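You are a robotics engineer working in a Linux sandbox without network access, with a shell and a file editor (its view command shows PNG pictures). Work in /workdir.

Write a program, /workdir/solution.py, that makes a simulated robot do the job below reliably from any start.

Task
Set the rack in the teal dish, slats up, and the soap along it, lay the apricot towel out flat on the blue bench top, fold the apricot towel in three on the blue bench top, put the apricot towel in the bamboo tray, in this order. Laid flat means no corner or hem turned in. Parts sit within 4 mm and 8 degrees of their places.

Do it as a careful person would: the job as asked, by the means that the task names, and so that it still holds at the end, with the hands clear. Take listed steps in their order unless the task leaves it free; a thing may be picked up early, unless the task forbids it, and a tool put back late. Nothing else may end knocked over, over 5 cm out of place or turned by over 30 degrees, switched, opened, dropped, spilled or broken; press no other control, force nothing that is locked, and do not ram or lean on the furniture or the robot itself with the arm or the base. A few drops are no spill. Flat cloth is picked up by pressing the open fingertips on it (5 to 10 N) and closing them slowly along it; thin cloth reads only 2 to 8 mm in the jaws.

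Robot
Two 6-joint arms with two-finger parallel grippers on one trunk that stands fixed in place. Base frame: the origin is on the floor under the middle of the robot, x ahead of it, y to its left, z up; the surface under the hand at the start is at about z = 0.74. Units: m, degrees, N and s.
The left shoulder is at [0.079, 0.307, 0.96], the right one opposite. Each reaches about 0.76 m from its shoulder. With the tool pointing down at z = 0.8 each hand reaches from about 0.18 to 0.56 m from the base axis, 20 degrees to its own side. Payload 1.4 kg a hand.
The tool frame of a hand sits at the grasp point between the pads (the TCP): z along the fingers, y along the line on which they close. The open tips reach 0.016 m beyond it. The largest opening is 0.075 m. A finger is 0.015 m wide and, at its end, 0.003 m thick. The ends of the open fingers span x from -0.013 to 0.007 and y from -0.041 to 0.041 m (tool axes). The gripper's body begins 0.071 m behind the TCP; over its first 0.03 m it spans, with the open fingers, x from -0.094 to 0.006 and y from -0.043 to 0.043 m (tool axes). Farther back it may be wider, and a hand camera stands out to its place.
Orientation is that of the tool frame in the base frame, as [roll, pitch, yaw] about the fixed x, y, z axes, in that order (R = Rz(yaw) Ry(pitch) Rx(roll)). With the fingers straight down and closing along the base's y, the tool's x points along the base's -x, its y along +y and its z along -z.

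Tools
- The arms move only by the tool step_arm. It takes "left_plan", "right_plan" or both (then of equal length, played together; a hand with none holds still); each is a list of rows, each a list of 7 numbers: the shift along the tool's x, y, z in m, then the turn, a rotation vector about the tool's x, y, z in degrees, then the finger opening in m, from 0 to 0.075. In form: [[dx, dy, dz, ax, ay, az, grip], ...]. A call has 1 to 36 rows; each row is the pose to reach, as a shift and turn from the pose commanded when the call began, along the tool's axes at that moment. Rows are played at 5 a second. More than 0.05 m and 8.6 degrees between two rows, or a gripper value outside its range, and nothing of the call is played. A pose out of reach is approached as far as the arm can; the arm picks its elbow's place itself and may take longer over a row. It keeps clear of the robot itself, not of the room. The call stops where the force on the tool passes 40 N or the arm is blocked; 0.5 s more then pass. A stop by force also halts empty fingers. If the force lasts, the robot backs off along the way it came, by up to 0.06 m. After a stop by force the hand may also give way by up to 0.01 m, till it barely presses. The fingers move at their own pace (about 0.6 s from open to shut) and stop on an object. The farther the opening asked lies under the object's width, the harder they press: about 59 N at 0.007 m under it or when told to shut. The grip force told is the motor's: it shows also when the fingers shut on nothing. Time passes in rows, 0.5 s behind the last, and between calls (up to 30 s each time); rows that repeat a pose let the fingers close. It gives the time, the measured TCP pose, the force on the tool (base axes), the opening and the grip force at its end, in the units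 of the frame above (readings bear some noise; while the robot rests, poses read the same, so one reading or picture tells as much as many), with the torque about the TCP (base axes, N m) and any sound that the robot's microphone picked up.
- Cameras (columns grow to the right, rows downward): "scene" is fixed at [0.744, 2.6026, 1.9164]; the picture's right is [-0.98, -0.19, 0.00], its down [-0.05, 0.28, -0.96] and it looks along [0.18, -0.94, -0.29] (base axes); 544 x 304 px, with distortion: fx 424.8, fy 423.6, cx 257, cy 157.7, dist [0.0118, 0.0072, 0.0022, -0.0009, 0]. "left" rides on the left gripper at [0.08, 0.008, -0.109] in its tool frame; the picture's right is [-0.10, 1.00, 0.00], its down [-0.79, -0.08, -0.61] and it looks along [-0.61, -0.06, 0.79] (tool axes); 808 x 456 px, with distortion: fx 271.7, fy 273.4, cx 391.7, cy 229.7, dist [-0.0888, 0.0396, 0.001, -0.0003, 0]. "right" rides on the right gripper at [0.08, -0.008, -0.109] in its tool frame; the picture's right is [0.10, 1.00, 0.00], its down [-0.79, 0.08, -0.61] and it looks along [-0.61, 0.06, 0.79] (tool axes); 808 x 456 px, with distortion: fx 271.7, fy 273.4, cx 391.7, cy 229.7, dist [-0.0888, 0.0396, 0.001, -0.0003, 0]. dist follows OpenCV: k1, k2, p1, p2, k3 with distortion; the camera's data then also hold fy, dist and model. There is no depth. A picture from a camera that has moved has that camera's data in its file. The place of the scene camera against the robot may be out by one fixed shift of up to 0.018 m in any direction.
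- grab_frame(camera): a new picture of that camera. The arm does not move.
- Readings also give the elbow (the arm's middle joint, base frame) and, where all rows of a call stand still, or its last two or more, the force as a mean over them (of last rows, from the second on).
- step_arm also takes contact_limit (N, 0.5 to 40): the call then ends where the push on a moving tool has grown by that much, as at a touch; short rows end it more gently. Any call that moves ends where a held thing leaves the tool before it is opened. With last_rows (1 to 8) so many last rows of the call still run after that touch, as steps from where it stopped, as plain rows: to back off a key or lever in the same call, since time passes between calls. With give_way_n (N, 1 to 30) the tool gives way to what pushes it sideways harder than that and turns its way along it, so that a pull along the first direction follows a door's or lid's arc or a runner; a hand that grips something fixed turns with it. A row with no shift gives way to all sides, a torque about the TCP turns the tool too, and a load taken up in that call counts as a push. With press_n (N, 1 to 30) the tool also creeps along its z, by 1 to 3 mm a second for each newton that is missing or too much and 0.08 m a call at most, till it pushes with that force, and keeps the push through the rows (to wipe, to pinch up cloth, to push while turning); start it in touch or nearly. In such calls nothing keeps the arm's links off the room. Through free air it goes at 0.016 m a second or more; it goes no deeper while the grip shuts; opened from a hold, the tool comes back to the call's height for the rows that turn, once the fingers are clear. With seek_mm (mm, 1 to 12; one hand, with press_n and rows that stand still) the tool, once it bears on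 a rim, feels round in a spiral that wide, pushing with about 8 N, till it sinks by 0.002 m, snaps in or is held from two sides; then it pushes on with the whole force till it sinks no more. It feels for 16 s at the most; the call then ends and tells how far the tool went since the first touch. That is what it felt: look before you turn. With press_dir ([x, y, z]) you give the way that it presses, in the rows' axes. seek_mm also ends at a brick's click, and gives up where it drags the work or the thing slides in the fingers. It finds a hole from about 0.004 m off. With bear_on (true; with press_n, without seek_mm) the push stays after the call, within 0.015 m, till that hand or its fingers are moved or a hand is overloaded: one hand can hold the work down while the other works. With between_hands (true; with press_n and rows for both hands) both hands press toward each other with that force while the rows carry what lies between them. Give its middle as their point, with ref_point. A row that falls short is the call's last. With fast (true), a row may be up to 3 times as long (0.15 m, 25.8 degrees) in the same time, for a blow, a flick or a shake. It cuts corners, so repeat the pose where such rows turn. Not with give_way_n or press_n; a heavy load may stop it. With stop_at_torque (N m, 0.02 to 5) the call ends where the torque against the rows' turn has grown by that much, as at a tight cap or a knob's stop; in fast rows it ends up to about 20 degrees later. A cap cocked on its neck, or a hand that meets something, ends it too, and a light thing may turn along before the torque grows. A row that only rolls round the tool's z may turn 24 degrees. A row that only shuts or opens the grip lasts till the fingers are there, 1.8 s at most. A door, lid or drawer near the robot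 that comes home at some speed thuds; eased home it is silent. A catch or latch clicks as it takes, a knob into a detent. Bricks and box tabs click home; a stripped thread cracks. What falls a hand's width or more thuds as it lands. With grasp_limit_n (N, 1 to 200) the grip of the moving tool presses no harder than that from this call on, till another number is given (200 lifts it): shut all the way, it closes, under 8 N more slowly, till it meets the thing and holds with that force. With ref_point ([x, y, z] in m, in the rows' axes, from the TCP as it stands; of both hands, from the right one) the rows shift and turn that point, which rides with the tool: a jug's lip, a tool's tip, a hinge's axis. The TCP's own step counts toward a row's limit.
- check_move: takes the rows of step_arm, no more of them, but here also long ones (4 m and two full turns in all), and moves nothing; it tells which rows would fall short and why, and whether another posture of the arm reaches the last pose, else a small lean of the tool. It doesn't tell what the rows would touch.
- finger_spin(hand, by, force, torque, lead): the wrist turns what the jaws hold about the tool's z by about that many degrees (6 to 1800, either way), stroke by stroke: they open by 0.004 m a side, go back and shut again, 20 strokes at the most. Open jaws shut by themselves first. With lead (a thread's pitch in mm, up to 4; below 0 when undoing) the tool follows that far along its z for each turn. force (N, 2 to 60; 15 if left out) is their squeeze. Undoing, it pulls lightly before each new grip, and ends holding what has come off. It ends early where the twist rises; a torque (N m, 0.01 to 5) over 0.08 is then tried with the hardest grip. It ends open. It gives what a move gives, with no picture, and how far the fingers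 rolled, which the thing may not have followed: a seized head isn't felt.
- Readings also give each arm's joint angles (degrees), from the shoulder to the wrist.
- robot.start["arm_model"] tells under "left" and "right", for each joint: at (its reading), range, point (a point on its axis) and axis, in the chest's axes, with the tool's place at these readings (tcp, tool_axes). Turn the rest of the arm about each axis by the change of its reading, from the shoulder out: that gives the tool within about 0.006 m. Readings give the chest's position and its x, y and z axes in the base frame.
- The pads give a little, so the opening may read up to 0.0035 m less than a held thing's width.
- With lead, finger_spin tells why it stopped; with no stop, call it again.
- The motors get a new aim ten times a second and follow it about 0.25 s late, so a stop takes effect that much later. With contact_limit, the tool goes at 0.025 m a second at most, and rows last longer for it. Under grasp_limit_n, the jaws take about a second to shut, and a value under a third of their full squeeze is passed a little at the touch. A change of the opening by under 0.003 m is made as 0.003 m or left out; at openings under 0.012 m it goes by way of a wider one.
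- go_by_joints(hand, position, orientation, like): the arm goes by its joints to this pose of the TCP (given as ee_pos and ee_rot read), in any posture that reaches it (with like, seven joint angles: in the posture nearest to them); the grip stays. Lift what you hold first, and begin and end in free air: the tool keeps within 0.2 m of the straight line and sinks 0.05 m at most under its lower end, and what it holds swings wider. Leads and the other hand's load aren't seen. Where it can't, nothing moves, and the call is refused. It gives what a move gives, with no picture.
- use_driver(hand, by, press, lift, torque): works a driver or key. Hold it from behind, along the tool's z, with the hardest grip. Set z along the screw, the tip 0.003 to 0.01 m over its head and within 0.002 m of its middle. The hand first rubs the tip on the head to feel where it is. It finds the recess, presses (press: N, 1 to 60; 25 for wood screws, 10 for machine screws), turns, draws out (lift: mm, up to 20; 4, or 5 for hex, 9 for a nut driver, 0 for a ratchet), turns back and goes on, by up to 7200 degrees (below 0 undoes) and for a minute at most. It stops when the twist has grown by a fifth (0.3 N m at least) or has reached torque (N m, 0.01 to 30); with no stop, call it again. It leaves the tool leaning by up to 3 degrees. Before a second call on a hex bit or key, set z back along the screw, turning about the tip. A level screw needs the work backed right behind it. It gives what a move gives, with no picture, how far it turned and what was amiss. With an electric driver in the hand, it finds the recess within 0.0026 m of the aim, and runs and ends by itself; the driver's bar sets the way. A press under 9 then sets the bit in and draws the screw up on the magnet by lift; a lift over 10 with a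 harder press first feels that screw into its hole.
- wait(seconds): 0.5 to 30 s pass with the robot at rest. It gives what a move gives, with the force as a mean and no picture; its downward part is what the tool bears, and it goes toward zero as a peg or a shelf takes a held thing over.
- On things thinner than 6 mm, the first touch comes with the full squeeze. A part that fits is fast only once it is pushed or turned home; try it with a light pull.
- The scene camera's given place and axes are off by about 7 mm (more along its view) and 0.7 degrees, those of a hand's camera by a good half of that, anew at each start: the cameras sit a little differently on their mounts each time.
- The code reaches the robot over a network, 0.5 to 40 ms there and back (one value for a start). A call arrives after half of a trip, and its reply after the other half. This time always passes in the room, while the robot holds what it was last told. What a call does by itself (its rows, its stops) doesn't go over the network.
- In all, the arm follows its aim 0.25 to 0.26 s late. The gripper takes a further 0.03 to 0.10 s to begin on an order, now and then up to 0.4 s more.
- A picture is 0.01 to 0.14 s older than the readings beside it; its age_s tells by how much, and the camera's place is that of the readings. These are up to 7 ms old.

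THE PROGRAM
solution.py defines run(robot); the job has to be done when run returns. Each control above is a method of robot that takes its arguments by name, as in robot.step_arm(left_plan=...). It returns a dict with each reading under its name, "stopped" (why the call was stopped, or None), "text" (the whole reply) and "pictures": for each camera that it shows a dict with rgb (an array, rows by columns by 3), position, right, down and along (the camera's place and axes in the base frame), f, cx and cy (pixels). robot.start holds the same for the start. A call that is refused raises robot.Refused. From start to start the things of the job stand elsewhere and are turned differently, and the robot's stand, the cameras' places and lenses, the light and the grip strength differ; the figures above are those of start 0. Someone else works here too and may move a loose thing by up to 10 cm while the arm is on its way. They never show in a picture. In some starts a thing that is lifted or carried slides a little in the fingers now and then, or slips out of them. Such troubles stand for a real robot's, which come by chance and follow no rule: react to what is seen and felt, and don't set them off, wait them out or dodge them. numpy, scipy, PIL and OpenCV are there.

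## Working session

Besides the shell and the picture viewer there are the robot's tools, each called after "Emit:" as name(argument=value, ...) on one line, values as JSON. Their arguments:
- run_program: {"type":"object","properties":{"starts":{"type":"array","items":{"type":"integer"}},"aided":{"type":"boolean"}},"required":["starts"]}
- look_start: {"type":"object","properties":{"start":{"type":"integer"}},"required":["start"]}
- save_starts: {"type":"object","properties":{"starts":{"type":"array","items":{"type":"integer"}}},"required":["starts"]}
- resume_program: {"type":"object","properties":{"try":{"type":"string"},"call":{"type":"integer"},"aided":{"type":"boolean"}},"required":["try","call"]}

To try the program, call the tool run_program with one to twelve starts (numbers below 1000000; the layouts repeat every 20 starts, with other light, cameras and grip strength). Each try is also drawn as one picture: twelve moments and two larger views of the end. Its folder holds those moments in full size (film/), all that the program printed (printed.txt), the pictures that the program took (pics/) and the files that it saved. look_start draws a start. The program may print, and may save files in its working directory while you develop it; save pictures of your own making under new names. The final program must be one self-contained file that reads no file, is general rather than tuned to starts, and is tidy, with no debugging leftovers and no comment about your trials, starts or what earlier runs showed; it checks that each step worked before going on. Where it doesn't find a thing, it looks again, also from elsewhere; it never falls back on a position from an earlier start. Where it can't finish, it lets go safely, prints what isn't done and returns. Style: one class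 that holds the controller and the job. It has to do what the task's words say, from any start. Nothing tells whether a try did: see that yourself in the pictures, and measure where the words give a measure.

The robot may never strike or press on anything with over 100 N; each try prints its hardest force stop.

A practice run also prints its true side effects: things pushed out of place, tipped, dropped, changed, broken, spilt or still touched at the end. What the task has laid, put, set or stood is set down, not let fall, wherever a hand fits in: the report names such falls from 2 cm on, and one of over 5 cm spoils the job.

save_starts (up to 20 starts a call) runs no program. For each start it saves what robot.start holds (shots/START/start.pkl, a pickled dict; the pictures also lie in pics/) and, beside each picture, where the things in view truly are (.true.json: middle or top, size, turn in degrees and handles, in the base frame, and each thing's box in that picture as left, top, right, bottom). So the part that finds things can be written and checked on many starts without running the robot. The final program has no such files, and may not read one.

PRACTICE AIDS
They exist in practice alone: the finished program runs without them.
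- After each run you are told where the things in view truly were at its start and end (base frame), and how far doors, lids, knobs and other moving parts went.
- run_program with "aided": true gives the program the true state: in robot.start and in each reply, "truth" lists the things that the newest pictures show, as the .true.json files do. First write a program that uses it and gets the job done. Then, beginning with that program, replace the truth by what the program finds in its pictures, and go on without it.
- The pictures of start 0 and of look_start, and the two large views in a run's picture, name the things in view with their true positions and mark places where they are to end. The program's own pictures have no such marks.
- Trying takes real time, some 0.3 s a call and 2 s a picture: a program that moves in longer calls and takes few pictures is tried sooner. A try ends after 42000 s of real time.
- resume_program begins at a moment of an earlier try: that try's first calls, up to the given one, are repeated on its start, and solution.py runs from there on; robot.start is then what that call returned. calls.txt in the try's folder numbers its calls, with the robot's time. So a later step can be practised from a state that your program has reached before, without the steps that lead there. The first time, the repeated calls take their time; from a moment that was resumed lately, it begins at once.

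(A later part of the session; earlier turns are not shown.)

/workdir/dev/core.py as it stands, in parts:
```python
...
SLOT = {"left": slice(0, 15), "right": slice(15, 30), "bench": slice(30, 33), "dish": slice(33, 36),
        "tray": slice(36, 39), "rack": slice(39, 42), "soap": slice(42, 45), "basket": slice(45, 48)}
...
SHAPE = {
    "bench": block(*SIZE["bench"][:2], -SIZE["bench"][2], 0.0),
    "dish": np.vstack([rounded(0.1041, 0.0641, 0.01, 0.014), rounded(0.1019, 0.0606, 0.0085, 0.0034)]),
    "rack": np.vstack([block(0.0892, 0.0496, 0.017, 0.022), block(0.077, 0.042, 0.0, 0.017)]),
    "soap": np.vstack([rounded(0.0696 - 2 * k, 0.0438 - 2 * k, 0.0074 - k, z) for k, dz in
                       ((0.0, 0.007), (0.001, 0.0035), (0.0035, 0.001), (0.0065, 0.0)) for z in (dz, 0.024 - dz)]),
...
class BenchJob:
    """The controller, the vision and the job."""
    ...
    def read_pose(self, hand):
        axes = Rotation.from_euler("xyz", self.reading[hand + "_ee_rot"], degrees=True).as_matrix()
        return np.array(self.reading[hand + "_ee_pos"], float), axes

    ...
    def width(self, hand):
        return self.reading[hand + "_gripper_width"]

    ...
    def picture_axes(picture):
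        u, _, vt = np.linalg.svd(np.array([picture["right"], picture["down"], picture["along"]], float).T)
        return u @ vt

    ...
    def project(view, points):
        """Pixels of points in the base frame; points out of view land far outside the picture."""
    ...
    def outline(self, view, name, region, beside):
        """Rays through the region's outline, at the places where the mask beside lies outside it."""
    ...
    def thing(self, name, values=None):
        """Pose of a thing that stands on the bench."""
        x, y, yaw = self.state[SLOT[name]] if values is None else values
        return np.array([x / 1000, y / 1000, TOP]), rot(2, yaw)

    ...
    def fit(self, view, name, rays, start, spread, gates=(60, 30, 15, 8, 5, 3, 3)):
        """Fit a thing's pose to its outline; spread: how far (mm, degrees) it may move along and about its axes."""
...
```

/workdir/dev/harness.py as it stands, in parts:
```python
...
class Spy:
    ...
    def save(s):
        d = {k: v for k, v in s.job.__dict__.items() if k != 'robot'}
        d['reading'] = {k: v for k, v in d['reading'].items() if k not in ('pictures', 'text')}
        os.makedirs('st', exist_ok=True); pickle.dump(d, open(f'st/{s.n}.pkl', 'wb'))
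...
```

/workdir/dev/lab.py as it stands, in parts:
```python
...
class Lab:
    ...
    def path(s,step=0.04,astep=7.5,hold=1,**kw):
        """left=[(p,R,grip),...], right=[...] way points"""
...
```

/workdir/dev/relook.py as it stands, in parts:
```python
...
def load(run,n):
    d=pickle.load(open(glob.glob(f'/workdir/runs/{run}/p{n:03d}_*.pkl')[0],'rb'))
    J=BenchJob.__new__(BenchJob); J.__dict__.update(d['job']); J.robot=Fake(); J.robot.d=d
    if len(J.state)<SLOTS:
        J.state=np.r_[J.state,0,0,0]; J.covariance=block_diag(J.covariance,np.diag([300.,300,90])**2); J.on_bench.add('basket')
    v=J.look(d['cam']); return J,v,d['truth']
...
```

```bash
cd /workdir/dev; cat ev.sh lg.sh sh.py; cat /tmp/c1.py /tmp/c2.py; ls ../runs | tail -30; ./lg.sh '035*' 'SEAT|CHECK|FOLD|PUT_' 150
```

```text
#!/bin/bash
# ev.sh run-glob : compact events
for r in $(ls -d /workdir/runs/$1 | sort -t t -k3 -n); do echo "== ${r##*/}"; python3 - $r/log.txt <<'P'
import sys,re,ast
out=[]; t_=0
for l in open(sys.argv[1]):
    m=re.match(r'\d+ (\d+)\.\d ',l)
    if m: t_=m.group(1)
    if 'stopped in' in l: out.append('!'+l.split('hand): ')[-1][4:9].strip())
    if '## ' not in l: continue
    w=l.split('## ')[1].split(); t=w[0]
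    if t=='round': out.append('\n '+w[1]+'@'+str(t_)+':'+''.join(k[0].upper()+v[0] for k,v in re.findall(r"'(left|right)': '(\w+)'",l)))
    elif t in('fresh','inspect0','held','seen'): pass
    elif t=='taken': out.append('T%s %s'%(w[2][1:],' '.join(x for x in w[3:5] if x[0] in 'LR')))
    elif t in('corners','again'): out.append(t[0]+'['+','.join(re.findall(r"'([A-D]\d+)'",l))+']')
    elif t=='inspect':
        m=re.search(r'span (\S+) depth (\S+) .*area (\S+) diag (\S+) flat (\w).*TRUE (\S+)',l); out.append('I(%s)'%(' '.join(m.groups()).replace('0.','.') if m else 'none'))
    elif t=='stroke':
        if not out[-1].startswith('s'): out.append('s')
        else: out[-1]+='s'
    elif t.isupper(): out.append('%s@%s%s'%(t[:4],w[2],w[3][0] if t[0] in 'FP' else ''))
    elif t in('stack','thin'): out.append(t+'('+' '.join(w[2:5 if t=='stack' else 4]).replace('0.','.')+')')
    elif t in('curtain','steep','spread'): out.append(t[:3]+'('+' '.join(x for x in w[2:4] if x[0] in 'LR')+')')
    else: out.append(t[:4]+'('+l.split()[-1].replace('0.','.')+')')
print(' '.join(out))
P
done
#!/bin/bash
# lg.sh run-glob regex [cols]
for r in $(ls -d /workdir/runs/$1 | sort -t t -k3 -n); do echo "== ${r##*/}"; grep -v '^[0-9]* look' $r/log.txt | sed 's/play_rows<//; s/\], \[/|/g; s/, /,/g; s/0\./\./g' | grep -E "$2" | cut -c1-${3:-140}; done
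import sys,glob,pickle,os
from PIL import Image,ImageDraw
# sh.py cols width run:idx,idx ...   (idx: python index into the run's pictures, or pNN)
cols=int(sys.argv[1]); w=int(sys.argv[2]); fs=[]
for a in sys.argv[3:]:
    r,ix=a.split(':')
    for d in sorted(glob.glob(f'/workdir/runs/{r}'),key=lambda d:int(d.split('start')[-1])):
        P=sorted(glob.glob(d+'/p*.pkl'))
        for i in ix.split(','):
            if '~' in i: lo,hi=i.split('~'); fs+=[p for p in P if int(lo)<=int(os.path.basename(p)[1:4])<=int(hi or 999)]
            elif i[0]=='p': fs+=glob.glob(f'{d}/p{int(i[1:]):03d}_*.pkl')
            else: fs.append(P[int(i)])
h=w*456//808
im=Image.new('RGB',(w*cols,h*((len(fs)+cols-1)//cols)))
for i,f in enumerate(fs):
    a=Image.fromarray(pickle.load(open(f,'rb'))['pic']['rgb']).resize((w,h),Image.LANCZOS).rotate(180)
    ImageDraw.Draw(a).text((3,3),f.split('start')[-1][:-4],fill=(255,255,0)); im.paste(a,(w*(i%cols),h*(i//cols)))
im.save('/tmp/z.png')
from relook import *
import re,os
from multiprocessing import Pool
def one(a):
    run,n,tag=a
    J,v,T=load(run,n); K=np.array(T['apricot towel']['own_corners'])+np.r_[J.thing('dish')[0][:2]-T['teal soap dish']['centre'][:2],0]
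    return dict(run=run,n=n,tag=tag,chart=J.chart([v]),K=K,tip=J.tip(J.robot.d['cam']),cam=J.robot.d['cam'])
if __name__=='__main__':
    jobs=[]
    for d in sorted(glob.glob('/workdir/runs/'+sys.argv[1])):
        n=None
        for l in open(d+'/log.txt'):
            m=re.match(r'(\d+) look',l)
            if m: n=int(m.group(1))
            m=re.search('## (corners|again)',l)
            if m: jobs.append((os.path.basename(d),n,m.group(1)))
    pickle.dump(Pool(2).map(one,jobs),open(sys.argv[2],'wb')); print(len(jobs))
from relook import *
from PIL import Image,ImageDraw
J=BenchJob.__new__(BenchJob); D=pickle.load(open(sys.argv[1],'rb')); hit=0; fp=[]; miss=[]; errs=[]
for d in D:
    c=d['chart']; cs=J.corners_in(c,float(sys.argv[2]) if d['tag']=='corners' else float(sys.argv[3])); K=d['K']
    near=[i for i in range(4) if K[i,2]<TOP+.012 and np.linalg.norm((K[i]-d['tip'])[:2])<(.2 if d['tag']=='corners' else .09)]
    for i in near:
        e=min([np.linalg.norm((x[0]-K[i])[:2]) for x in cs]+[1])
        if e<.015: hit+=1; errs.append(e)
        else: miss.append((d,K[i],'ABCD'[i]))
    for x in cs:
        if np.linalg.norm((K-x[0])[:,:2],axis=1).min()>.02 and abs(x[1])<100 and np.linalg.norm((x[0]-d['tip'])[:2])<.2: fp.append((d,x[0],'FP'))
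print('hit',hit,'miss',len(miss),'fp',len(fp),'err %.4f'%np.mean(errs))
show=(miss+fp)[:60]; im=Image.new('RGB',(130*12,130*((len(show)+11)//12)))
for j,(d,k,t) in enumerate(show):
    c=d['chart']; a=np.zeros((*c.cloth.shape,3),np.uint8); a[c.cloth>0]=(240,140,60); a[c.bare]=(70,110,150)
    m=np.round((k[:2]-c.origin)/CELL).astype(int); a[m[0],m[1]]=(0,255,0); a=np.pad(a,((40,40),(40,40),(0,0))); m+=40
    b=Image.fromarray(cv2.resize(a[m[0]-32:m[0]+32,m[1]-32:m[1]+32][::-1,::-1],None,fx=2,fy=2,interpolation=0)); ImageDraw.Draw(b).text((1,1),f"{d['run'][-3:]}/{d['n']} {t} {d['tag'][0]}",fill=(255,255,255)); im.paste(b,(130*(j%12),130*(j//12)))
im.save('/tmp/z.png')
022_start0
022_start1
022_start2
023_start0
023_start1
023_start2
023_start3
024_start147
025_start147
026_start147
027_start147
028_start147
029_start147
030_start147
031_start147
032_start147
033_start147
034_start147
035_start200
035_start201
035_start202
035_start204
035_start205
035_start208
035_start209
035_start210
035_start211
035_start213
035_start215
035_start216
== 035_start200
  ## SEAT 37 38 False [0 1 7] 1 0 | [  5 137   4] 35 0
  ## SEAT 64 68 False [0 1 7] 1 0 | [ 0  1 30] 1 0
  ## CHECK_PARTS 267 445 False [0 1 7] 1 0 | [ 0  1 30] 1 0
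  ## FOLD 307 519 True [0 1 7] 1 0 | [ 0  1 30] 1 0
  ## PUT_IN_TRAY 328 562 True [0 1 7] 1 0 | [ 0  1 30] 1 0
  ## CHECK_PARTS 330 565 False [0 1 7] 1 0 | [ 0  1 30] 1 0
== 035_start201
  ## SEAT 38 35 False [1 1 7] 0 0 | [-19 152   4] 8 0
  ## SEAT 70 65 False [1 1 7] 0 0 | [ 1  0 30] -1 0
  ## CHECK_PARTS 228 382 False [1 1 7] 0 0 | [ 1  0 30] -1 0
  ## FOLD 260 445 True [1 1 7] 0 0 | [ 1  0 30] -1 0
  ## PUT_IN_TRAY 281 494 True [1 1 7] 0 0 | [ 1  0 30] -1 0
  ## CHECK_PARTS 283 498 False [1 1 7] 0 0 | [ 1  0 30] -1 0
== 035_start202
  ## SEAT 50 52 False [0 2 7] 0 0 | [ 15 140   4] 15 0
  ## SEAT 80 78 False [0 2 7] 0 0 | [ 1  3 30] 0 0
  ## CHECK_PARTS 185 278 False [0 2 7] 0 0 | [ 1  3 30] 0 0
  ## FOLD 217 337 False [0 2 7] 0 0 | [ 1  3 30] 0 0
== 035_start204
  ## SEAT 34 33 False [2 1 7] 0 0 | [-30 103   4] 54 0
  ## SEAT 63 58 False [2 0 7] 0 0 | [ 4  0 30] -2 0
== 035_start205
  ## SEAT 70 70 False [1 1 7] 1 0 | [-28 115   4] 71 0
  ## SEAT 100 101 False [1 1 7] 1 0 | [ 3 -2 30] 0 0
== 035_start208
  ## SEAT 92 85 False [-1  3  7] 0 0 | [ 11 165   4] 13 0
  ## SEAT 127 122 False [-1  3  7] 0 0 | [-1  2 30] -1 0
== 035_start209
  ## SEAT 44 41 False [1 0 7] 0 0 | [  4 142   4] 30 0
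  ## SEAT 69 63 False [1 0 7] 0 0 | [ 1  0 30] 1 0
  ## CHECK_PARTS 238 401 False [1 0 7] 0 0 | [ 1  0 30] 1 0
  ## FOLD 270 460 True [1 0 7] 0 0 | [ 1  0 30] 1 0
  ## PUT_IN_TRAY 310 536 False [1 0 7] 0 0 | [ 1  0 30] 1 0
== 035_start210
  ## SEAT 38 39 False [0 1 7] 1 0 | [-48 128   4] 8 0
  ## SEAT 73 71 False [0 1 7] 1 0 | [-1  0 30] 0 0
== 035_start211
  ## SEAT 43 40 False [0 1 7] 0 0 | [-40 118   4] 23 0
  ## SEAT 72 65 False [0 1 7] 0 0 | [ 0 -2 30] 0 0
  ## CHECK_PARTS 313 532 False [0 1 7] 0 0 | [ 0 -2 30] 0 0
  ## FOLD 356 610 True [0 1 7] 0 0 | [ 0 -2 30] 0 0
  ## PUT_IN_TRAY 429 761 False [0 1 7] 0 0 | [ 0 -2 30] 0 0
== 035_start213
  ## SEAT 143 134 False [-1 -3  7] -1 0 | [-41 147   4] -38 0
  ## SEAT 204 191 False [-1 -2  7] 0 0 | [-3 -2 30] 0 0
  ## CHECK_PARTS 320 421 False [-1 -2  7] 0 0 | [-3 -2 30] 0 0
  ## FOLD 343 457 False [-1 -2  7] 0 0 | [-3 -2 30] 0 0
== 035_start215
  ## SEAT 36 35 False [-1  2  7] 1 0 | [-46 109   4] -35 0
  ## SEAT 81 83 False [-1  2  7] 1 0 | [ 0  1 30] 0 0
  ## CHECK_PARTS 195 307 False [-1  2  7] 1 0 | [ 0  1 30] 0 0
  ## FOLD 231 370 True [-1  2  7] 1 0 | [ 0  1 30] 0 0
  ## PUT_IN_TRAY 253 416 True [-1  2  7] 1 0 | [ 0  1 30] 0 0
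  ## CHECK_PARTS 255 419 False [-1  2  7] 1 0 | [ 0  1 30] 0 0
== 035_start216
  ## SEAT 50 46 False [0 3 7] 1 0 | [ -4 115   4] 73 0
  ## SEAT 123 110 False [1 2 7] 1 0 | [-1  1 30] 1 0
  ## CHECK_PARTS 301 443 False [1 2 7] 1 0 | [-1  1 30] 1 0
  ## FOLD 327 478 False [1 2 7] 1 0 | [-1  1 30] 1 0
```

```bash
cd /workdir/dev; ./lg.sh '035*' ' seen |SEAT' 110 | sed 's/  */ /g'
```

```text
== 035_start200
 seen rack est [.8 .4 9.2] .6 3 true [0 1 7] 1 0
 ## SEAT 37 38 False [0 1 7] 1 0 | [ 5 137 4] 35 0
 seen soap est [-.1 2.1 28.6] .4 2 true [ 0 1 30] 1 0
 ## SEAT 64 68 False [0 1 7] 1 0 | [ 0 1 30] 1 0
 seen soap est [ .7 .4 3.7] .8 3 true [ 0 1 30] 1 0
 seen soap est [ .7 .8 31. ] -.1 5 true [ 0 1 30] 1 0
== 035_start201
 seen rack est [-.3 .1 8. ] -.0 1 true [1 1 7] 0 0
 ## SEAT 38 35 False [1 1 7] 0 0 | [-19 152 4] 8 0
 seen soap est [-1. .1 33.8] -.3 4 true [ 1 0 30] -1 0
 ## SEAT 70 65 False [1 1 7] 0 0 | [ 1 0 30] -1 0
 seen soap est [-.3 -.4 33.4] -.0 4 true [ 1 0 30] -1 0
 seen soap est [-.3 -.6 33.3] -.1 4 true [ 1 0 30] -1 0
== 035_start202
 seen rack est [.3 1.2 8.2] -.0 1 true [0 2 7] 0 0
 ## SEAT 50 52 False [0 2 7] 0 0 | [ 15 140 4] 15 0
 seen soap est [ 1.2 1.4 32.9] -.1 4 true [ 1 3 30] 0 0
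 ## SEAT 80 78 False [0 2 7] 0 0 | [ 1 3 30] 0 0
 seen soap est [ 1.2 1.8 31.9] -.2 4 true [ 1 3 30] 0 0
== 035_start204
 seen rack est [.7 . 7.9] .4 1 true [2 1 7] 0 0
 ## SEAT 34 33 False [2 1 7] 0 0 | [-30 103 4] 54 0
 seen soap est [ 2.8 . 32.7] -1.7 3 true [ 4 0 30] -2 0
 ## SEAT 63 58 False [2 0 7] 0 0 | [ 4 0 30] -2 0
== 035_start205
 seen rack est [ 2.1 -.7 7.9] .6 1 true [1 1 7] 1 0
 ## SEAT 70 70 False [1 1 7] 1 0 | [-28 115 4] 71 0
 seen soap est [ 2.9 -.2 32.2] .1 2 true [ 3 -2 30] 0 0
 ## SEAT 100 101 False [1 1 7] 1 0 | [ 3 -2 30] 0 0
== 035_start208
 seen rack est [-1.5 2.5 7.3] -.1 0 true [-3 3 7] 1 0
 seen rack est [-1.7 2.5 7.4] .2 1 true [-3 3 7] 1 0
 seen rack est [-1.9 2.1 7.5] .5 1 true [-2 2 7] 1 0
 seen rack est [-2. 2.2 7.1] .5 0 true [-2 2 7] 1 0
 seen rack est [-.3 1.2 8. ] .1 0 true [-1 3 7] 0 0
 ## SEAT 92 85 False [-1 3 7] 0 0 | [ 11 165 4] 13 0
 seen soap est [-.8 1.6 3.8] -.6 1 true [-1 2 30] -1 0
 ## SEAT 127 122 False [-1 3 7] 0 0 | [-1 2 30] -1 0
== 035_start209
 seen rack est [ .8 -.2 7. ] .5 1 true [1 0 7] 0 0
 ## SEAT 44 41 False [1 0 7] 0 0 | [ 4 142 4] 30 0
 seen soap est [ 1.7 .9 3. ] 1.1 3 true [ 1 0 30] 1 0
 ## SEAT 69 63 False [1 0 7] 0 0 | [ 1 0 30] 1 0
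 seen soap est [ 1.7 .8 3.6] 1.3 5 true [ 1 0 30] 1 0
== 035_start210
 seen rack est [-.1 .1 7.2] .8 1 true [0 1 7] 1 0
 ## SEAT 38 39 False [0 1 7] 1 0 | [-48 128 4] 8 0
 seen soap est [-1.3 .2 33.3] .4 5 true [-1 0 30] 0 0
 ## SEAT 73 71 False [0 1 7] 1 0 | [-1 0 30] 0 0
== 035_start211
 seen rack est [-.6 -.3 7.1] .2 1 true [0 1 7] 0 0
 ## SEAT 43 40 False [0 1 7] 0 0 | [-40 118 4] 23 0
 seen soap est [ .4 -1.7 3.2] .4 1 true [ 0 -2 30] 0 0
 ## SEAT 72 65 False [0 1 7] 0 0 | [ 0 -2 30] 0 0
 seen soap est [ .8 -1.2 28.3] .2 1 true [ 0 -2 30] 0 0
== 035_start213
 seen rack est [ 5.4 1.7 17. ] 1.6 2 true [ 5 2 19] 11 0
 seen rack est [ 5.2 4. 18.6] 11.0 2 true [ 5 2 19] 11 0
 seen rack est [-2.8 -1.4 6.6] .4 1 true [-3 -2 7] 1 0
 seen rack est [-3.2 -2.1 6.5] .4 1 true [-3 -2 7] 1 0
 seen rack est [-.7 -2.3 7.1] -.1 1 true [-1 -3 7] -1 0
 ## SEAT 143 134 False [-1 -3 7] -1 0 | [-41 147 4] -38 0
 seen soap est [-4.2 -4.7 29.5] -.2 1 true [-5 -5 30] -1 0
 seen soap est [-4.4 -5.1 29. ] -.2 0 true [-5 -5 30] -1 0
 seen soap est [-2.6 -1.3 29.2] .4 1 true [-3 -2 30] 0 0
 ## SEAT 204 191 False [-1 -2 7] 0 0 | [-3 -2 30] 0 0
 seen soap est [-3. -1.7 31.9] -.0 5 true [-3 -2 30] 0 0
== 035_start215
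 seen rack est [-.6 1. 7.6] .6 1 true [-1 2 7] 1 0
 ## SEAT 36 35 False [-1 2 7] 1 0 | [-46 109 4] -35 0
 seen soap est [-.7 .2 32. ] -.2 3 true [ 0 1 30] 0 0
 ## SEAT 81 83 False [-1 2 7] 1 0 | [ 0 1 30] 0 0
 seen soap est [-.2 .3 31.2] .2 3 true [ 0 1 30] 0 0
 seen soap est [-.3 .2 31.2] .0 3 true [ 0 1 30] 0 0
== 035_start216
 seen rack est [-.8 1.4 6.6] .6 1 true [0 3 7] 1 0
 ## SEAT 50 46 False [0 3 7] 1 0 | [ -4 115 4] 73 0
 seen soap est [-2.7 2.2 32.7] -.2 4 true [-2 2 30] 0 0
 seen soap est [-2.6 2.1 32.1] -.4 4 true [-2 2 30] 0 0
 seen soap est [-1.7 .8 32.5] .1 4 true [-1 1 30] 1 0
 ## SEAT 123 110 False [1 2 7] 1 0 | [-1 1 30] 1 0
 seen soap est [-1.4 .8 32.4] -.2 4 true [-1 1 30] 1 0
```

```bash
cd /workdir/dev; for s in 208 213 216; do echo == $s; grep -E 'held|seen |SEAT|set_grip<put|lower_part' ../runs/035_start$s/log.txt | sed 's/  */ /g' | cut -c1-120 | head -48; done
```

```text
== 208
 held rack est [ 0.2 -3. 45.8] -0.1 1 true [-1 -3 44] 0 1
 held rack est [-1.8 1.2 24.5] 0.1 0 true [-2 2 24] 1 0
 held rack est [-1.3 1.4 10.2] -0.0 0 true [-2 3 9] 1 1
37 38.8 set_grip<put<seat<g 3 R[ 0.411 -0.121 0.017] w0.0600 F[-0.5, 0.0, 5.5] 
 seen rack est [-1.5 2.5 7.3] -0.1 0 true [-3 3 7] 1 0
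 seen rack est [-1.7 2.5 7.4] 0.2 1 true [-3 3 7] 1 0
 held rack est [-3.6 -3.5 21.9] -0.8 1 true [-4 -3 22] 0 1
 held rack est [-1. 3.4 24. ] 0.0 1 true [-2 4 24] 0 0
 held rack est [-1.8 1.2 8. ] -0.2 0 true [-2 2 7] 1 0
63 60.0 set_grip<put<seat<g 3 R[ 0.413 -0.121 0.019] w0.0600 F[-1.2, -1.7, 0.6] 
 seen rack est [-1.9 2.1 7.5] 0.5 1 true [-2 2 7] 1 0
 seen rack est [-2. 2.2 7.1] 0.5 0 true [-2 2 7] 1 0
 held rack est [-0.7 -0.3 24.6] -0.2 1 true [-2 1 24] 0 0
 held rack est [-0.3 1.4 8. ] -0.1 0 true [-1 3 8] 0 1
90 82.7 set_grip<put<seat<g 3 R[ 0.413 -0.124 0.02 ] w0.0600 F[-2.5, -0.4, 0.5] 
 seen rack est [-0.3 1.2 8. ] 0.1 0 true [-1 3 7] 0 0
 ## SEAT 92 85 False [-1 3 7] 0 0 | [ 11 165 4] 13 0
 held soap est [-2.3 5. 48.7] 0.0 1 true [-3 6 48] -1 1
 held soap est [-2.3 0.6 37.1] 0.1 0 true [-3 1 36] -1 0
 held soap est [-3. 2.2 30.3] -0.1 0 true [-4 3 30] 0 0
 held soap est [-0.1 1.6 31.6] 0.4 1 true [-1 3 31] 0 1
125 119.5 set_grip<put<seat<g 3 R[ 0.416 -0.123 0.045] w0.0543 F[-0.6, 0.4, -0.1] 
 seen soap est [-0.8 1.6 30.8] -0.6 1 true [-1 2 30] -1 0
 ## SEAT 127 122 False [-1 3 7] 0 0 | [-1 2 30] -1 0
247 363.0 play_rows<sweep<turn_line<find_second_corner 19 L[0.582 0.029 0.072] w0.0000 F[-1.0, 0.9, -1.0] R[ 0.605 -0.10
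== 213
 held rack est [-4. -2.3 42.3] -0.8 1 true [-4 1 43] 0 0
 held rack est [-0.4 0.4 26.2] -0.2 0 true [ 0 3 27] 0 1
 held rack est [0.5 3.9 9.8] -0.2 1 true [ 0 4 11] 0 1
 held rack est [-2.4 -2.2 29.2] 0.1 1 true [-2 0 30] 1 1
 held rack est [-1.2 -1.1 27.8] -0.2 0 true [ 0 0 29] 0 1
 held rack est [-2.5 -3.7 24.8] -0.6 1 true [-2 -2 26] 0 2
 held rack est [-3.4 -2.2 24.4] 0.0 1 true [-3 -1 25] 0 1
 held rack est [-2. -0.7 25.2] -0.2 0 true [-2 0 26] 0 1
 held rack est [-3.1 -3. 22.2] -0.1 0 true [-2 -2 23] 0 1
 held rack est [-2.6 -1.9 23.6] -0.3 0 true [-2 -1 25] 0 1
 held rack est [-2. -1.8 24.1] 0.3 0 true [-1 -2 26] 1 1
 held rack est [-0.8 -0.1 26. ] -0.4 0 true [ 0 0 28] 0 1
 held rack est [-2.3 -0.9 24.3] 0.2 0 true [-2 -1 26] 1 1
 held rack est [-4.9 -1. 18.2] 0.4 1 true [-4 -1 20] 0 1
92 83.9 play_rows<move<lower_part 4 R[0.446 0.016 0.148] w0.0492 F[2.6, 3.2, 1.2] stopped in row 1 (right hand): the for
93 85.0 set_grip<put<seat<g 3 R[0.446 0.016 0.149] w0.0604 F[-2.3, -2.1, -0.6] 
 seen rack est [ 5.4 1.7 17. ] 10.6 2 true [ 5 2 19] 11 0
 seen rack est [ 5.2 4. 18.6] 11.0 2 true [ 5 2 19] 11 0
 held rack est [-2.9 0.1 23.4] -0.7 1 true [-4 -2 24] 0 0
 held rack est [-2.2 -1.4 9.6] -0.2 0 true [-3 -3 11] 1 1
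117 111.0 set_grip<put<seat<g 3 L[0.446 0.02 0.017] w0.0604 F[-1.7, -0.8, 1.4] 
 seen rack est [-2.8 -1.4 6.6] 0.4 1 true [-3 -2 7] 1 0
 seen rack est [-3.2 -2.1 6.5] 0.4 1 true [-3 -2 7] 1 0
 held rack est [-1.9 1.6 26.7] -0.4 1 true [-1 -1 27] -1 1
 held rack est [-1.2 -1.5 7.2] -0.4 1 true [-1 -3 7] -1 0
141 131.8 set_grip<put<seat<g 3 L[0.444 0.016 0.019] w0.0604 F[2.2, -2.4, -1.0] 
 seen rack est [-0.7 -2.3 7.1] -0.1 1 true [-1 -3 7] -1 0
 ## SEAT 143 134 False [-1 -3 7] -1 0 | [-41 147 4] -38 0
 held soap est [-2.7 -1.1 44.4] -0.1 0 true [-3 -2 44] -1 0
 held soap est [-4.2 -1.7 37.5] -0.7 1 true [-5 -3 38] -1 1
 held soap est [-1.6 -1.5 33.2] 0.1 0 true [-2 -2 33] 0 0
 held soap est [-1.4 -0.5 31.1] 0.2 0 true [-2 -1 31] 0 0
 held soap est [-3.6 -4.4 30.8] -0.3 0 true [-4 -5 30] -1 0
175 166.0 set_grip<put<seat<g 3 L[0.443 0.021 0.039] w0.0536 F[-1.9, 0.6, 0.2] 
 seen soap est [-4.2 -4.7 29.5] -0.2 1 true [-5 -5 30] -1 0
 seen soap est [-4.4 -5.1 29. ] -0.2 0 true [-5 -5 30] -1 0
 held soap est [-2.1 -0.2 37.4] -0.1 1 true [-3 -1 39] -1 1
 held soap est [-1.6 -2. 31.2] 0.3 0 true [-2 -3 32] -1 1
202 188.7 set_grip<put<seat<g 3 L[0.443 0.017 0.043] w0.0536 F[-1.6, 1.4, 0.4] 
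 seen soap est [-2.6 -1.3 29.2] 0.4 1 true [-3 -2 30] 0 0
 ## SEAT 204 191 False [-1 -2 7] 0 0 | [-3 -2 30] 0 0
211 205.1 press<pinch<take_from_basket<spread_out 7 R[ 0.494 -0.238 0.012] w0.0132 F[2.3, 1.2, 1.0] stopped in row 6 (ri
 seen soap est [-3. -1.7 31.9] -0.0 5 true [-3 -2 30] 0 0
== 216
 held rack est [-7. -2.3 44.6] -1.1 1 true [-5 -1 45] 0 1
 held rack est [-3.6 -3. 21.1] -0.0 1 true [-1 -1 21] 1 1
 held rack est [-0.3 1. 23.9] 0.5 0 true [ 2 3 24] 2 1
 held rack est [3.5 2.7 7.9] 0.1 1 true [5 4 8] 1 1
 held rack est [-2.5 0.5 7.4] -0.1 0 true [0 2 8] 1 1
 held rack est [-0.9 1.5 6.9] 0.5 0 true [1 2 7] 0 1
48 44.2 set_grip<put<seat<g 3 R[0.423 0.076 0.018] w0.0602 F[1.1, -0.8, 1.5] 
 seen rack est [-0.8 1.4 6.6] 0.6 1 true [0 3 7] 1 0
 ## SEAT 50 46 False [0 3 7] 1 0 | [ -4 115 4] 73 0
 held soap est [ 0.3 -0.8 45.2] 0.0 0 true [ 0 -1 45] 0 0
 held soap est [-1.9 0.4 38.6] -0.6 1 true [-1 0 38] 0 0
 held soap est [-1.3 -0.9 30.5] 0.2 2 true [-1 -1 31] 0 1
 held soap est [ 0.8 1.5 32.1] -0.1 3 true [ 1 1 32] 0 1
 held soap est [-2.5 0.5 32.6] -0.7 0 true [-2 0 31] 0 2
 held soap est [-0.1 -1.1 30.4] 0.2 2 true [ 0 -1 31] 0 1
 held soap est [ 0.7 3.3 32. ] 0.2 2 true [ 1 3 31] 0 1
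 held soap est [-1.1 2.6 31.6] 0.3 1 true [ 0 2 31] 0 1
96 87.2 set_grip<put<seat<g 3 L[0.425 0.075 0.039] w0.0537 F[2.8, -1.7, -0.8] 
 seen soap est [-2.7 2.2 32.7] -0.2 4 true [-2 2 30] 0 0
 seen soap est [-2.6 2.1 32.1] -0.4 4 true [-2 2 30] 0 0
 held soap est [-0.1 1.6 37.8] -0.1 2 true [ 0 1 37] 0 1
 held soap est [-1.3 1.1 32. ] 0.2 1 true [-1 1 31] 1 1
121 107.8 set_grip<put<seat<g 3 L[0.421 0.072 0.043] w0.0544 F[2.0, -1.0, 0.1] 
 seen soap est [-1.7 0.8 32.5] 0.1 4 true [-1 1 30] 1 0
 ## SEAT 123 110 False [1 2 7] 1 0 | [-1 1 30] 1 0
 seen soap est [-1.4 0.8 32.4] -0.2 4 true [-1 1 30] 1 0
```

```bash
cd /workdir/dev; awk '$1>=20 && $1<=94 || /held/' ../runs/035_start213/log.txt | sed 's/play_rows<//; s/  */ /g' | cut -c1-105 | head -96
```

```text
20 23.5 set_grip<pick<seat<g 6 R[ 0.423 -0.109 0.014] w0.0492 F[0.3, 0.4, 0.5] 
21 24.4 move<pick 2 R[ 0.424 -0.108 0.056] w0.0492 F[-0.4, 0.4, -2.4] 
22 26.4 move<put 7 R[0.446 0.019 0.057] w0.0492 F[-1.7, -1.1, 0.3] 
23 look right ['dish']
 held rack est [-4. -2.3 42.3] -0.8 1 true [-4 1 43] 0 0
24 27.5 move<settle 2 R[0.45 0.019 0.037] w0.0492 F[-1.3, -1.5, 0.9] 
25 look right ['dish']
 held rack est [-0.4 0.4 26.2] -0.2 0 true [ 0 3 27] 0 1
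26 28.4 move<settle 1 R[0.449 0.016 0.029] w0.0492 F[2.4, 1.3, -1.0] 
27 29.2 move<settle 1 R[0.448 0.017 0.031] w0.0492 F[0.0, -0.9, -1.2] 
28 29.9 move<settle 1 R[0.452 0.016 0.031] w0.0492 F[-0.7, 0.5, -0.7] 
29 30.6 move<settle 1 R[0.45 0.019 0.034] w0.0492 F[-2.4, -2.0, -1.7] 
30 31.4 move<settle 1 R[0.454 0.018 0.029] w0.0492 F[-2.8, -1.6, 0.9] 
31 32.1 move<settle 1 R[0.449 0.018 0.021] w0.0492 F[-2.9, -1.9, 0.0] 
32 32.8 move<settle 1 R[0.451 0.019 0.022] w0.0492 F[4.8, 3.4, 0.7] 
33 33.6 move<settle 1 R[0.451 0.02 0.021] w0.0492 F[2.4, 1.3, 1.8] 
34 34.6 move<settle 1 R[0.452 0.018 0.02 ] w0.0492 F[-3.5, -2.6, 4.5] 
35 35.4 move<settle 1 R[0.451 0.019 0.021] w0.0492 F[1.8, 0.5, 3.9] 
36 look right []
 held rack est [0.5 3.9 9.8] -0.2 1 true [ 0 4 11] 0 1
37 36.5 rise<put 2 R[0.449 0.017 0.089] w0.0492 F[2.1, 1.9, -1.5] 
38 look right ['dish', 'soap']
39 38.2 move<settle 5 R[0.449 0.015 0.038] w0.0492 F[-1.7, -0.9, 1.4] 
40 look right []
 held rack est [-2.4 -2.2 29.2] 0.1 1 true [-2 0 30] 1 1
41 39.5 rise<put 2 R[0.45 0.016 0.105] w0.0492 F[4.8, 3.2, -1.4] 
42 look right ['dish', 'soap']
43 41.4 move<settle 6 R[0.449 0.018 0.038] w0.0492 F[0.3, -0.1, 1.2] 
44 look right []
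 held rack est [-1.2 -1.1 27.8] -0.2 0 true [ 0 0 29] 0 1
45 42.7 rise<put 3 R[0.452 0.017 0.109] w0.0492 F[4.8, 3.2, -1.1] 
46 look right ['dish', 'soap']
47 44.6 move<settle 6 R[0.447 0.017 0.035] w0.0492 F[-0.7, -0.2, 0.8] 
48 45.3 move<settle 1 R[0.449 0.014 0.034] w0.0492 F[-2.1, -2.7, 0.3] 
49 look right []
 held rack est [-2.5 -3.7 24.8] -0.6 1 true [-2 -2 26] 0 2
50 46.6 rise<put 3 R[0.45 0.014 0.113] w0.0492 F[-1.2, -1.9, -1.5] 
51 look right ['dish', 'soap']
52 48.8 move<settle 7 R[0.451 0.02 0.039] w0.0492 F[0.2, -0.9, 0.1] 
53 49.5 move<settle 1 R[0.448 0.017 0.034] w0.0492 F[0.8, 1.0, 0.6] 
54 look right []
 held rack est [-3.4 -2.2 24.4] 0.0 1 true [-3 -1 25] 0 1
55 50.8 rise<put 3 R[0.447 0.014 0.118] w0.0492 F[-1.4, -0.5, -2.3] 
56 look right ['dish', 'soap']
57 52.9 move<settle 7 R[0.45 0.019 0.04 ] w0.0492 F[-2.0, -2.9, 1.5] 
58 53.8 move<settle 1 R[0.45 0.017 0.035] w0.0492 F[-2.1, -0.8, 0.8] 
59 look right []
 held rack est [-2. -0.7 25.2] -0.2 0 true [-2 0 26] 0 1
60 55.1 rise<put 3 R[0.449 0.016 0.125] w0.0492 F[-3.4, -2.6, -2.0] 
61 look right ['dish', 'soap']
62 57.6 move<settle 8 R[0.45 0.019 0.035] w0.0492 F[2.9, 2.4, 0.0] 
63 58.3 move<settle 1 R[0.449 0.015 0.032] w0.0492 F[-1.0, 0.5, -0.5] 
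64 look right []
 held rack est [-3.1 -3. 22.2] -0.1 0 true [-2 -2 23] 0 1
65 59.6 rise<put 3 R[0.448 0.014 0.128] w0.0492 F[0.5, 1.4, -1.0] 
66 look right ['dish', 'soap']
67 62.0 move<settle 8 R[0.449 0.02 0.039] w0.0492 F[-0.7, -1.3, 0.9] 
68 62.7 move<settle 1 R[0.449 0.016 0.033] w0.0492 F[0.9, 0.0, -0.3] 
69 look right []
 held rack est [-2.6 -1.9 23.6] -0.3 0 true [-2 -1 25] 0 1
70 64.2 rise<put 3 R[0.45 0.015 0.137] w0.0492 F[6.3, 4.4, 1.1] 
71 look right ['dish', 'soap']
72 66.7 move<settle 9 R[0.448 0.017 0.035] w0.0492 F[2.8, 2.4, 0.1] 
73 67.4 move<settle 1 R[0.448 0.014 0.031] w0.0492 F[-3.6, -2.3, 0.6] 
74 look right []
 held rack est [-2. -1.8 24.1] 0.3 0 true [-1 -2 26] 1 1
75 68.6 rise<put 3 R[0.45 0.015 0.14 ] w0.0492 F[-1.4, -1.8, -1.0] 
76 look right ['dish', 'soap']
77 71.1 move<settle 9 R[0.449 0.019 0.036] w0.0492 F[1.1, 1.1, 1.7] 
78 71.9 move<settle 1 R[0.451 0.017 0.036] w0.0492 F[1.4, 1.4, 0.2] 
79 look right []
 held rack est [-0.8 -0.1 26. ] -0.4 0 true [ 0 0 28] 0 1
80 73.1 rise<put 3 R[0.449 0.015 0.143] w0.0492 F[-1.9, -1.0, -2.1] 
81 look right ['dish', 'soap']
82 75.6 move<settle 9 R[0.452 0.019 0.041] w0.0492 F[1.6, 1.3, 1.6] 
83 76.4 move<settle 1 R[0.449 0.017 0.033] w0.0492 F[1.2, 1.1, 0.6] 
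84 look right []
 held rack est [-2.3 -0.9 24.3] 0.2 0 true [-2 -1 26] 1 1
85 77.8 rise<put 4 R[0.448 0.017 0.148] w0.0492 F[-0.6, -0.9, -1.9] 
86 look right ['dish', 'soap']
87 80.5 move<settle 10 R[0.45 0.02 0.037] w0.0492 F[-0.3, -0.8, 0.7] 
88 81.2 move<settle 1 R[0.447 0.015 0.027] w0.0492 F[3.9, 3.1, -1.2] 
89 look right []
 held rack est [-4.9 -1. 18.2] 0.4 1 true [-4 -1 20] 0 1
90 82.7 rise<put 4 R[0.446 0.015 0.149] w0.0492 F[-4.7, -3.8, -1.7] 
91 look right ['dish', 'soap']
92 83.9 move<lower_part 4 R[0.446 0.016 0.148] w0.0492 F[2.6, 3.2, 1.2] stopped in row 1 (right hand): th
93 85.0 set_grip<put<seat<g 3 R[0.446 0.016 0.149] w0.0604 F[-2.3, -2.1, -0.6] 
94 87.0 put<seat 7 R[0.445 0.015 0.191] w0.0752 F[-5.0, -3.3, -1.8] 
 held rack est [-2.9 0.1 23.4] -0.7 1 true [-4 -2 24] 0 0
 held rack est [-2.2 -1.4 9.6] -0.2 0 true [-3 -3 11] 1 1
 held rack est [-1.9 1.6 26.7] -0.4 1 true [-1 -1 27] -1 1
 held rack est [-1.2 -1.5 7.2] -0.4 1 true [-1 -3 7] -1 0
 held soap est [-2.7 -1.1 44.4] -0.1 0 true [-3 -2 44] -1 0
 held soap est [-4.2 -1.7 37.5] -0.7 1 true [-5 -3 38] -1 1
 held soap est [-1.6 -1.5 33.2] 0.1 0 true [-2 -2 33] 0 0
```

```bash
cd /workdir/dev; export PYTHONPATH=$PYTHONPATH:.; cat relook.py; cat > /tmp/e1.py <<'E'
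from relook import *
from PIL import Image
ims=[]
for n in (25,36,40,44):
    J,v,T=load('035_start213',n)
    pose=J.thing('dish',v.state[SLOT['dish']])
    hull = cv2.convexHull(J.project(v, SHAPE['dish'] @ pose[1].T + pose[0]).clip(-2000, 3000).astype(np.int32))
    near = cv2.dilate(cv2.fillConvexPoly(np.zeros(v.dark.shape, np.uint8), hull, 1),np.ones((29,29),np.uint8))
    region = cv2.morphologyEx(v.mask['dish'].astype(np.uint8) & near, cv2.MORPH_OPEN, np.ones((2, 2), np.uint8))
    rays=J.outline(v,'dish',region,v.mask['bench'])
    m=J.fit(v,'dish',rays,pose,[12,12,2,0,0,6],(18,14,8,5,3,3)) if len(rays) else None
    print(n,region.sum(),len(rays),m and m.agreeing, v.seen)
    a=v.picture['rgb'].copy(); b=a.copy(); b[v.mask['bench']]=(0,0,160); b[v.mask['dish']]=(0,255,0)
    if len(rays):
        for p in J.project(v,v.place+(rays*v.scale+v.shift)@v.axes.T*.1): cv2.circle(a,tuple(p.astype(int)),1,(255,0,0),-1)
    ims.append(np.hstack([a[100:400,220:600],b[100:400,220:600]]))
Image.fromarray(np.vstack([np.hstack(ims[:2]),np.hstack(ims[2:])])).save('/tmp/z.png')
E
python3 /tmp/e1.py
```

```text
import pickle,glob,sys
sys.path.insert(0,'/workdir/dev')
from core import *
import overlay
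np.set_printoptions(precision=1,suppress=True,linewidth=200)
class Fake:
    def grab_frame(s,camera): return {'pictures':{camera:s.d['pic']}}
def load(run,n):
    d=pickle.load(open(glob.glob(f'/workdir/runs/{run}/p{n:03d}_*.pkl')[0],'rb'))
    J=BenchJob.__new__(BenchJob); J.__dict__.update(d['job']); J.robot=Fake(); J.robot.d=d
    if len(J.state)<SLOTS:
        J.state=np.r_[J.state,0,0,0]; J.covariance=block_diag(J.covariance,np.diag([300.,300,90])**2); J.on_bench.add('basket')
    v=J.look(d['cam']); return J,v,d['truth']
def zoom(J,v,centre,items,half=110,K=4):
    u,w=J.project(v,centre)[0]; M=np.array([[K,0,-K*(u-half)+(K-1)/2],[0,K,-K*(w-half)+(K-1)/2]])
    im=cv2.warpAffine(v.picture['rgb'],M,(2*half*K,2*half*K),flags=cv2.INTER_CUBIC)
    P=lambda pts:J.project(v,pts)@M[:,:2].T+M[:,2]
    for name,pose,rays in items:
        if pose is not None:
            h=cv2.convexHull((P(SHAPE[name]@pose[1].T+pose[0])*16).astype(np.int32)); cv2.polylines(im,[h],True,(255,255,0),1,cv2.LINE_AA,4)
        if rays is not None and len(rays):
            for p in P(v.place+(rays*v.scale+v.shift)@v.axes.T): cv2.circle(im,tuple(np.clip(p,-999,3000).round().astype(int).tolist()),2,(255,0,0),-1)
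    return im[::-1,::-1]
25 5994 17 17 {'bench', 'dish'}
36 3988 11 11 {'bench'}
40 5492 14 14 {'bench'}
44 5472 14 14 {'bench'}
```

View /tmp/z.png

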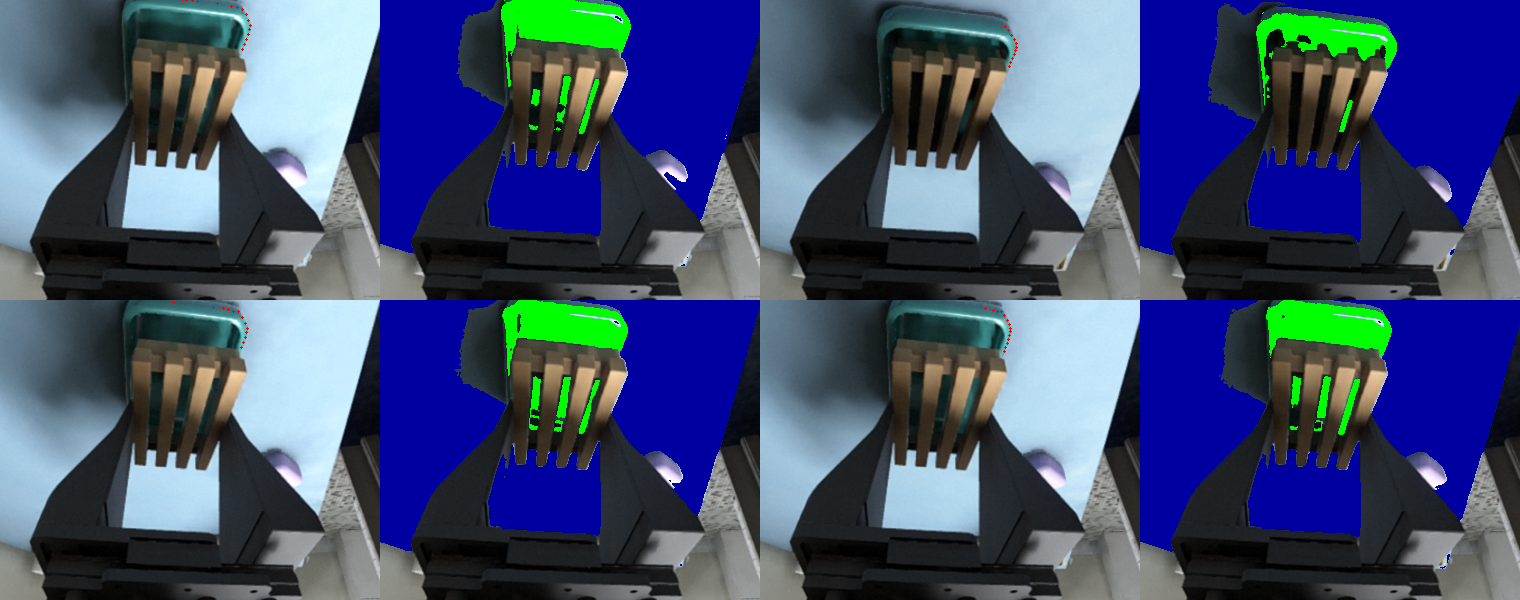

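```bash
cd /workdir/dev; export PYTHONPATH=$PYTHONPATH:.; grep -n -A22 '^16[0-9] look' ../runs/035_start213/log.txt | head -28 | sed 's/play_rows<//; s/  */ /g' | cut -c1-115; cat > /tmp/e2.py <<'E'
from relook import *
import os
np.set_printoptions(precision=1,suppress=True)
for run in ('035_start213','035_start208','035_start204'):
    out=[]
    for f in sorted(glob.glob(f'/workdir/runs/{run}/p*.pkl')):
        n=int(os.path.basename(f)[1:4]); d=pickle.load(open(f,'rb'))
        if 'job' not in d: continue
        J=BenchJob.__new__(BenchJob); J.__dict__.update(d['job']); h=d['cam']
        if J.width(h)>.055 or J.width(h)<.03: continue
        pic=d['pic']; shift,axes=J.mount[h]; ta=J.picture_axes(pic)@axes.T
        out.append('%d:%s'%(n,((pic['position']-ta@shift-J.read_pose(h)[0])*1e3)))
    print(run,*out)
E
python3 /tmp/e2.py
```

```text
194:168 look left ['dish']
195- held soap est [-1.6 -1.5 33.2] 0.1 0 true [-2 -2 33] 0 0
196-169 162.1 move<settle 1 L[0.445 0.023 0.04 ] w0.0436 F[2.5, -1.5, -0.7] 
197-170 look left ['dish']
198- held soap est [-1.4 -0.5 31.1] 0.2 0 true [-2 -1 31] 0 0
199-171 163.0 move<settle 1 L[0.445 0.024 0.04 ] w0.0436 F[-1.3, 2.4, -0.2] 
200-172 163.8 move<settle 1 L[0.443 0.02 0.039] w0.0436 F[3.2, -2.1, 0.7] 
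201-173 164.5 move<settle 1 L[0.444 0.022 0.039] w0.0436 F[0.4, 0.5, 0.1] 
202-174 look left ['dish']
203- held soap est [-3.6 -4.4 30.8] -0.3 0 true [-4 -5 30] -1 0
204-175 166.0 set_grip<put<seat<g 3 L[0.443 0.021 0.039] w0.0536 F[-1.9, 0.6, 0.2] 
205-176 168.0 put<seat 7 L[0.444 0.021 0.085] w0.0744 F[0.5, -0.4, -0.5] 
206-177 look left ['dish']
207- seen soap est [-4.2 -4.7 29.5] -0.2 1 true [-5 -5 30] -1 0
208-178 169.1 move<pick 2 L[0.441 0.015 0.077] w0.0596 F[5.1, -3.2, -0.5] 
209-179 look left ['dish']
210- seen soap est [-4.4 -5.1 29. ] -0.2 0 true [-5 -5 30] -1 0
211-180 170.2 move<settle 2 L[0.44 0.014 0.059] w0.0596 F[1.3, -2.7, 0.0] 
212-181 170.9 move<settle 1 L[0.439 0.018 0.054] w0.0596 F[-1.2, 1.2, 1.4] 
213-182 171.7 move<settle 1 L[0.438 0.015 0.053] w0.0596 F[0.8, 0.7, 0.3] 
214-183 173.0 move<pick 3 L[0.439 0.017 0.038] w0.0596 F[0.4, -1.4, 0.2] 
215-184 173.8 move<settle 1 L[0.436 0.017 0.032] w0.0596 F[3.3, -2.6, -0.8] 
216-185 174.5 move<settle 1 L[0.439 0.018 0.037] w0.0596 F[-1.0, 1.2, -1.3] 
035_start213 23:[-1.  -0.4  0. ] 25:[-0.9 -0.4  0.3] 36:[-1.2 -0.4  0.2] 38:[-1.3 -0.4  0.1] 40:[-1.2 -0.5  0.1] 42:[-1.1 -0.5  0.5] 44:[-1.3 -0.6 -0.1] 46:[-1.1 -0.5  0.4] 49:[-1.2 -0.5  0.1] 51:[-0.8 -0.6  0.3] 54:[-1.2 -0.7  0.1] 56:[-0.9 -0.6 -0.1] 59:[-1.3 -0.6 -0. ] 61:[-1.1 -0.3 -0.1] 64:[-1.1 -0.6  0. ] 66:[-1.2 -0.6 -0.1] 69:[-1.1 -0.5  0.1] 71:[-1.  -0.3  0.6] 74:[-0.9 -0.6  0. ] 76:[-1.3 -0.2 -0. ] 79:[-1.  -0.7 -0. ] 81:[-1.7 -0.4  0.1] 84:[-1.2 -0.5 -0. ] 86:[-1.1 -0.2 -0.2] 89:[-1.2 -0.3  0.2] 91:[-1.2 -0.4  0.3] 111:[-2.2 -1.2  0.1] 116:[-2.  -0.9  0.2] 129:[-2.1 -1.1 -0.3] 140:[-1.8 -1.2 -0.4] 156:[-1.9 -1.1 -0.3] 159:[-2.2 -1.1 -0.2] 168:[-2.2 -1.1 -0. ] 170:[-1.9 -1.1 -0.1] 174:[-2.2 -1.3 -0.3] 192:[-2.  -1.1 -0.3] 201:[-2.1 -0.9 -0.1] 208:[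 1.2 -1.2  0.1]
035_start208 23:[-1.2  1.5 -0.2] 25:[-0.8  1.5 -0.1] 36:[-1.3  1.4 -0.1] 51:[-1.3  2.2  0. ] 54:[-1.1  1.6 -0.3] 62:[-1.3  1.8  0. ] 78:[-0.8  1.4 -0.3] 89:[-1.1  1.6 -0.4] 108:[-1.3  1.7 -0.2] 111:[-1.3  1.5 -0.4] 119:[-1.   1.3 -0.3] 124:[-1.   1.8 -0.1] 130:[-0.7 -1.2 -0.7]
035_start204 23:[ 0.1 -0.  -0.3] 25:[ 0.3 -0.1 -0.3] 31:[ 0.1  0.3 -0.2] 44:[ 0.2  0.1 -0.2] 46:[ 0.2  0.  -0.1] 55:[ 0.1 -0.  -0.4] 60:[ 0.5 -0.2 -0.3] 66:[-0.8 -0.1 -0.4]
```

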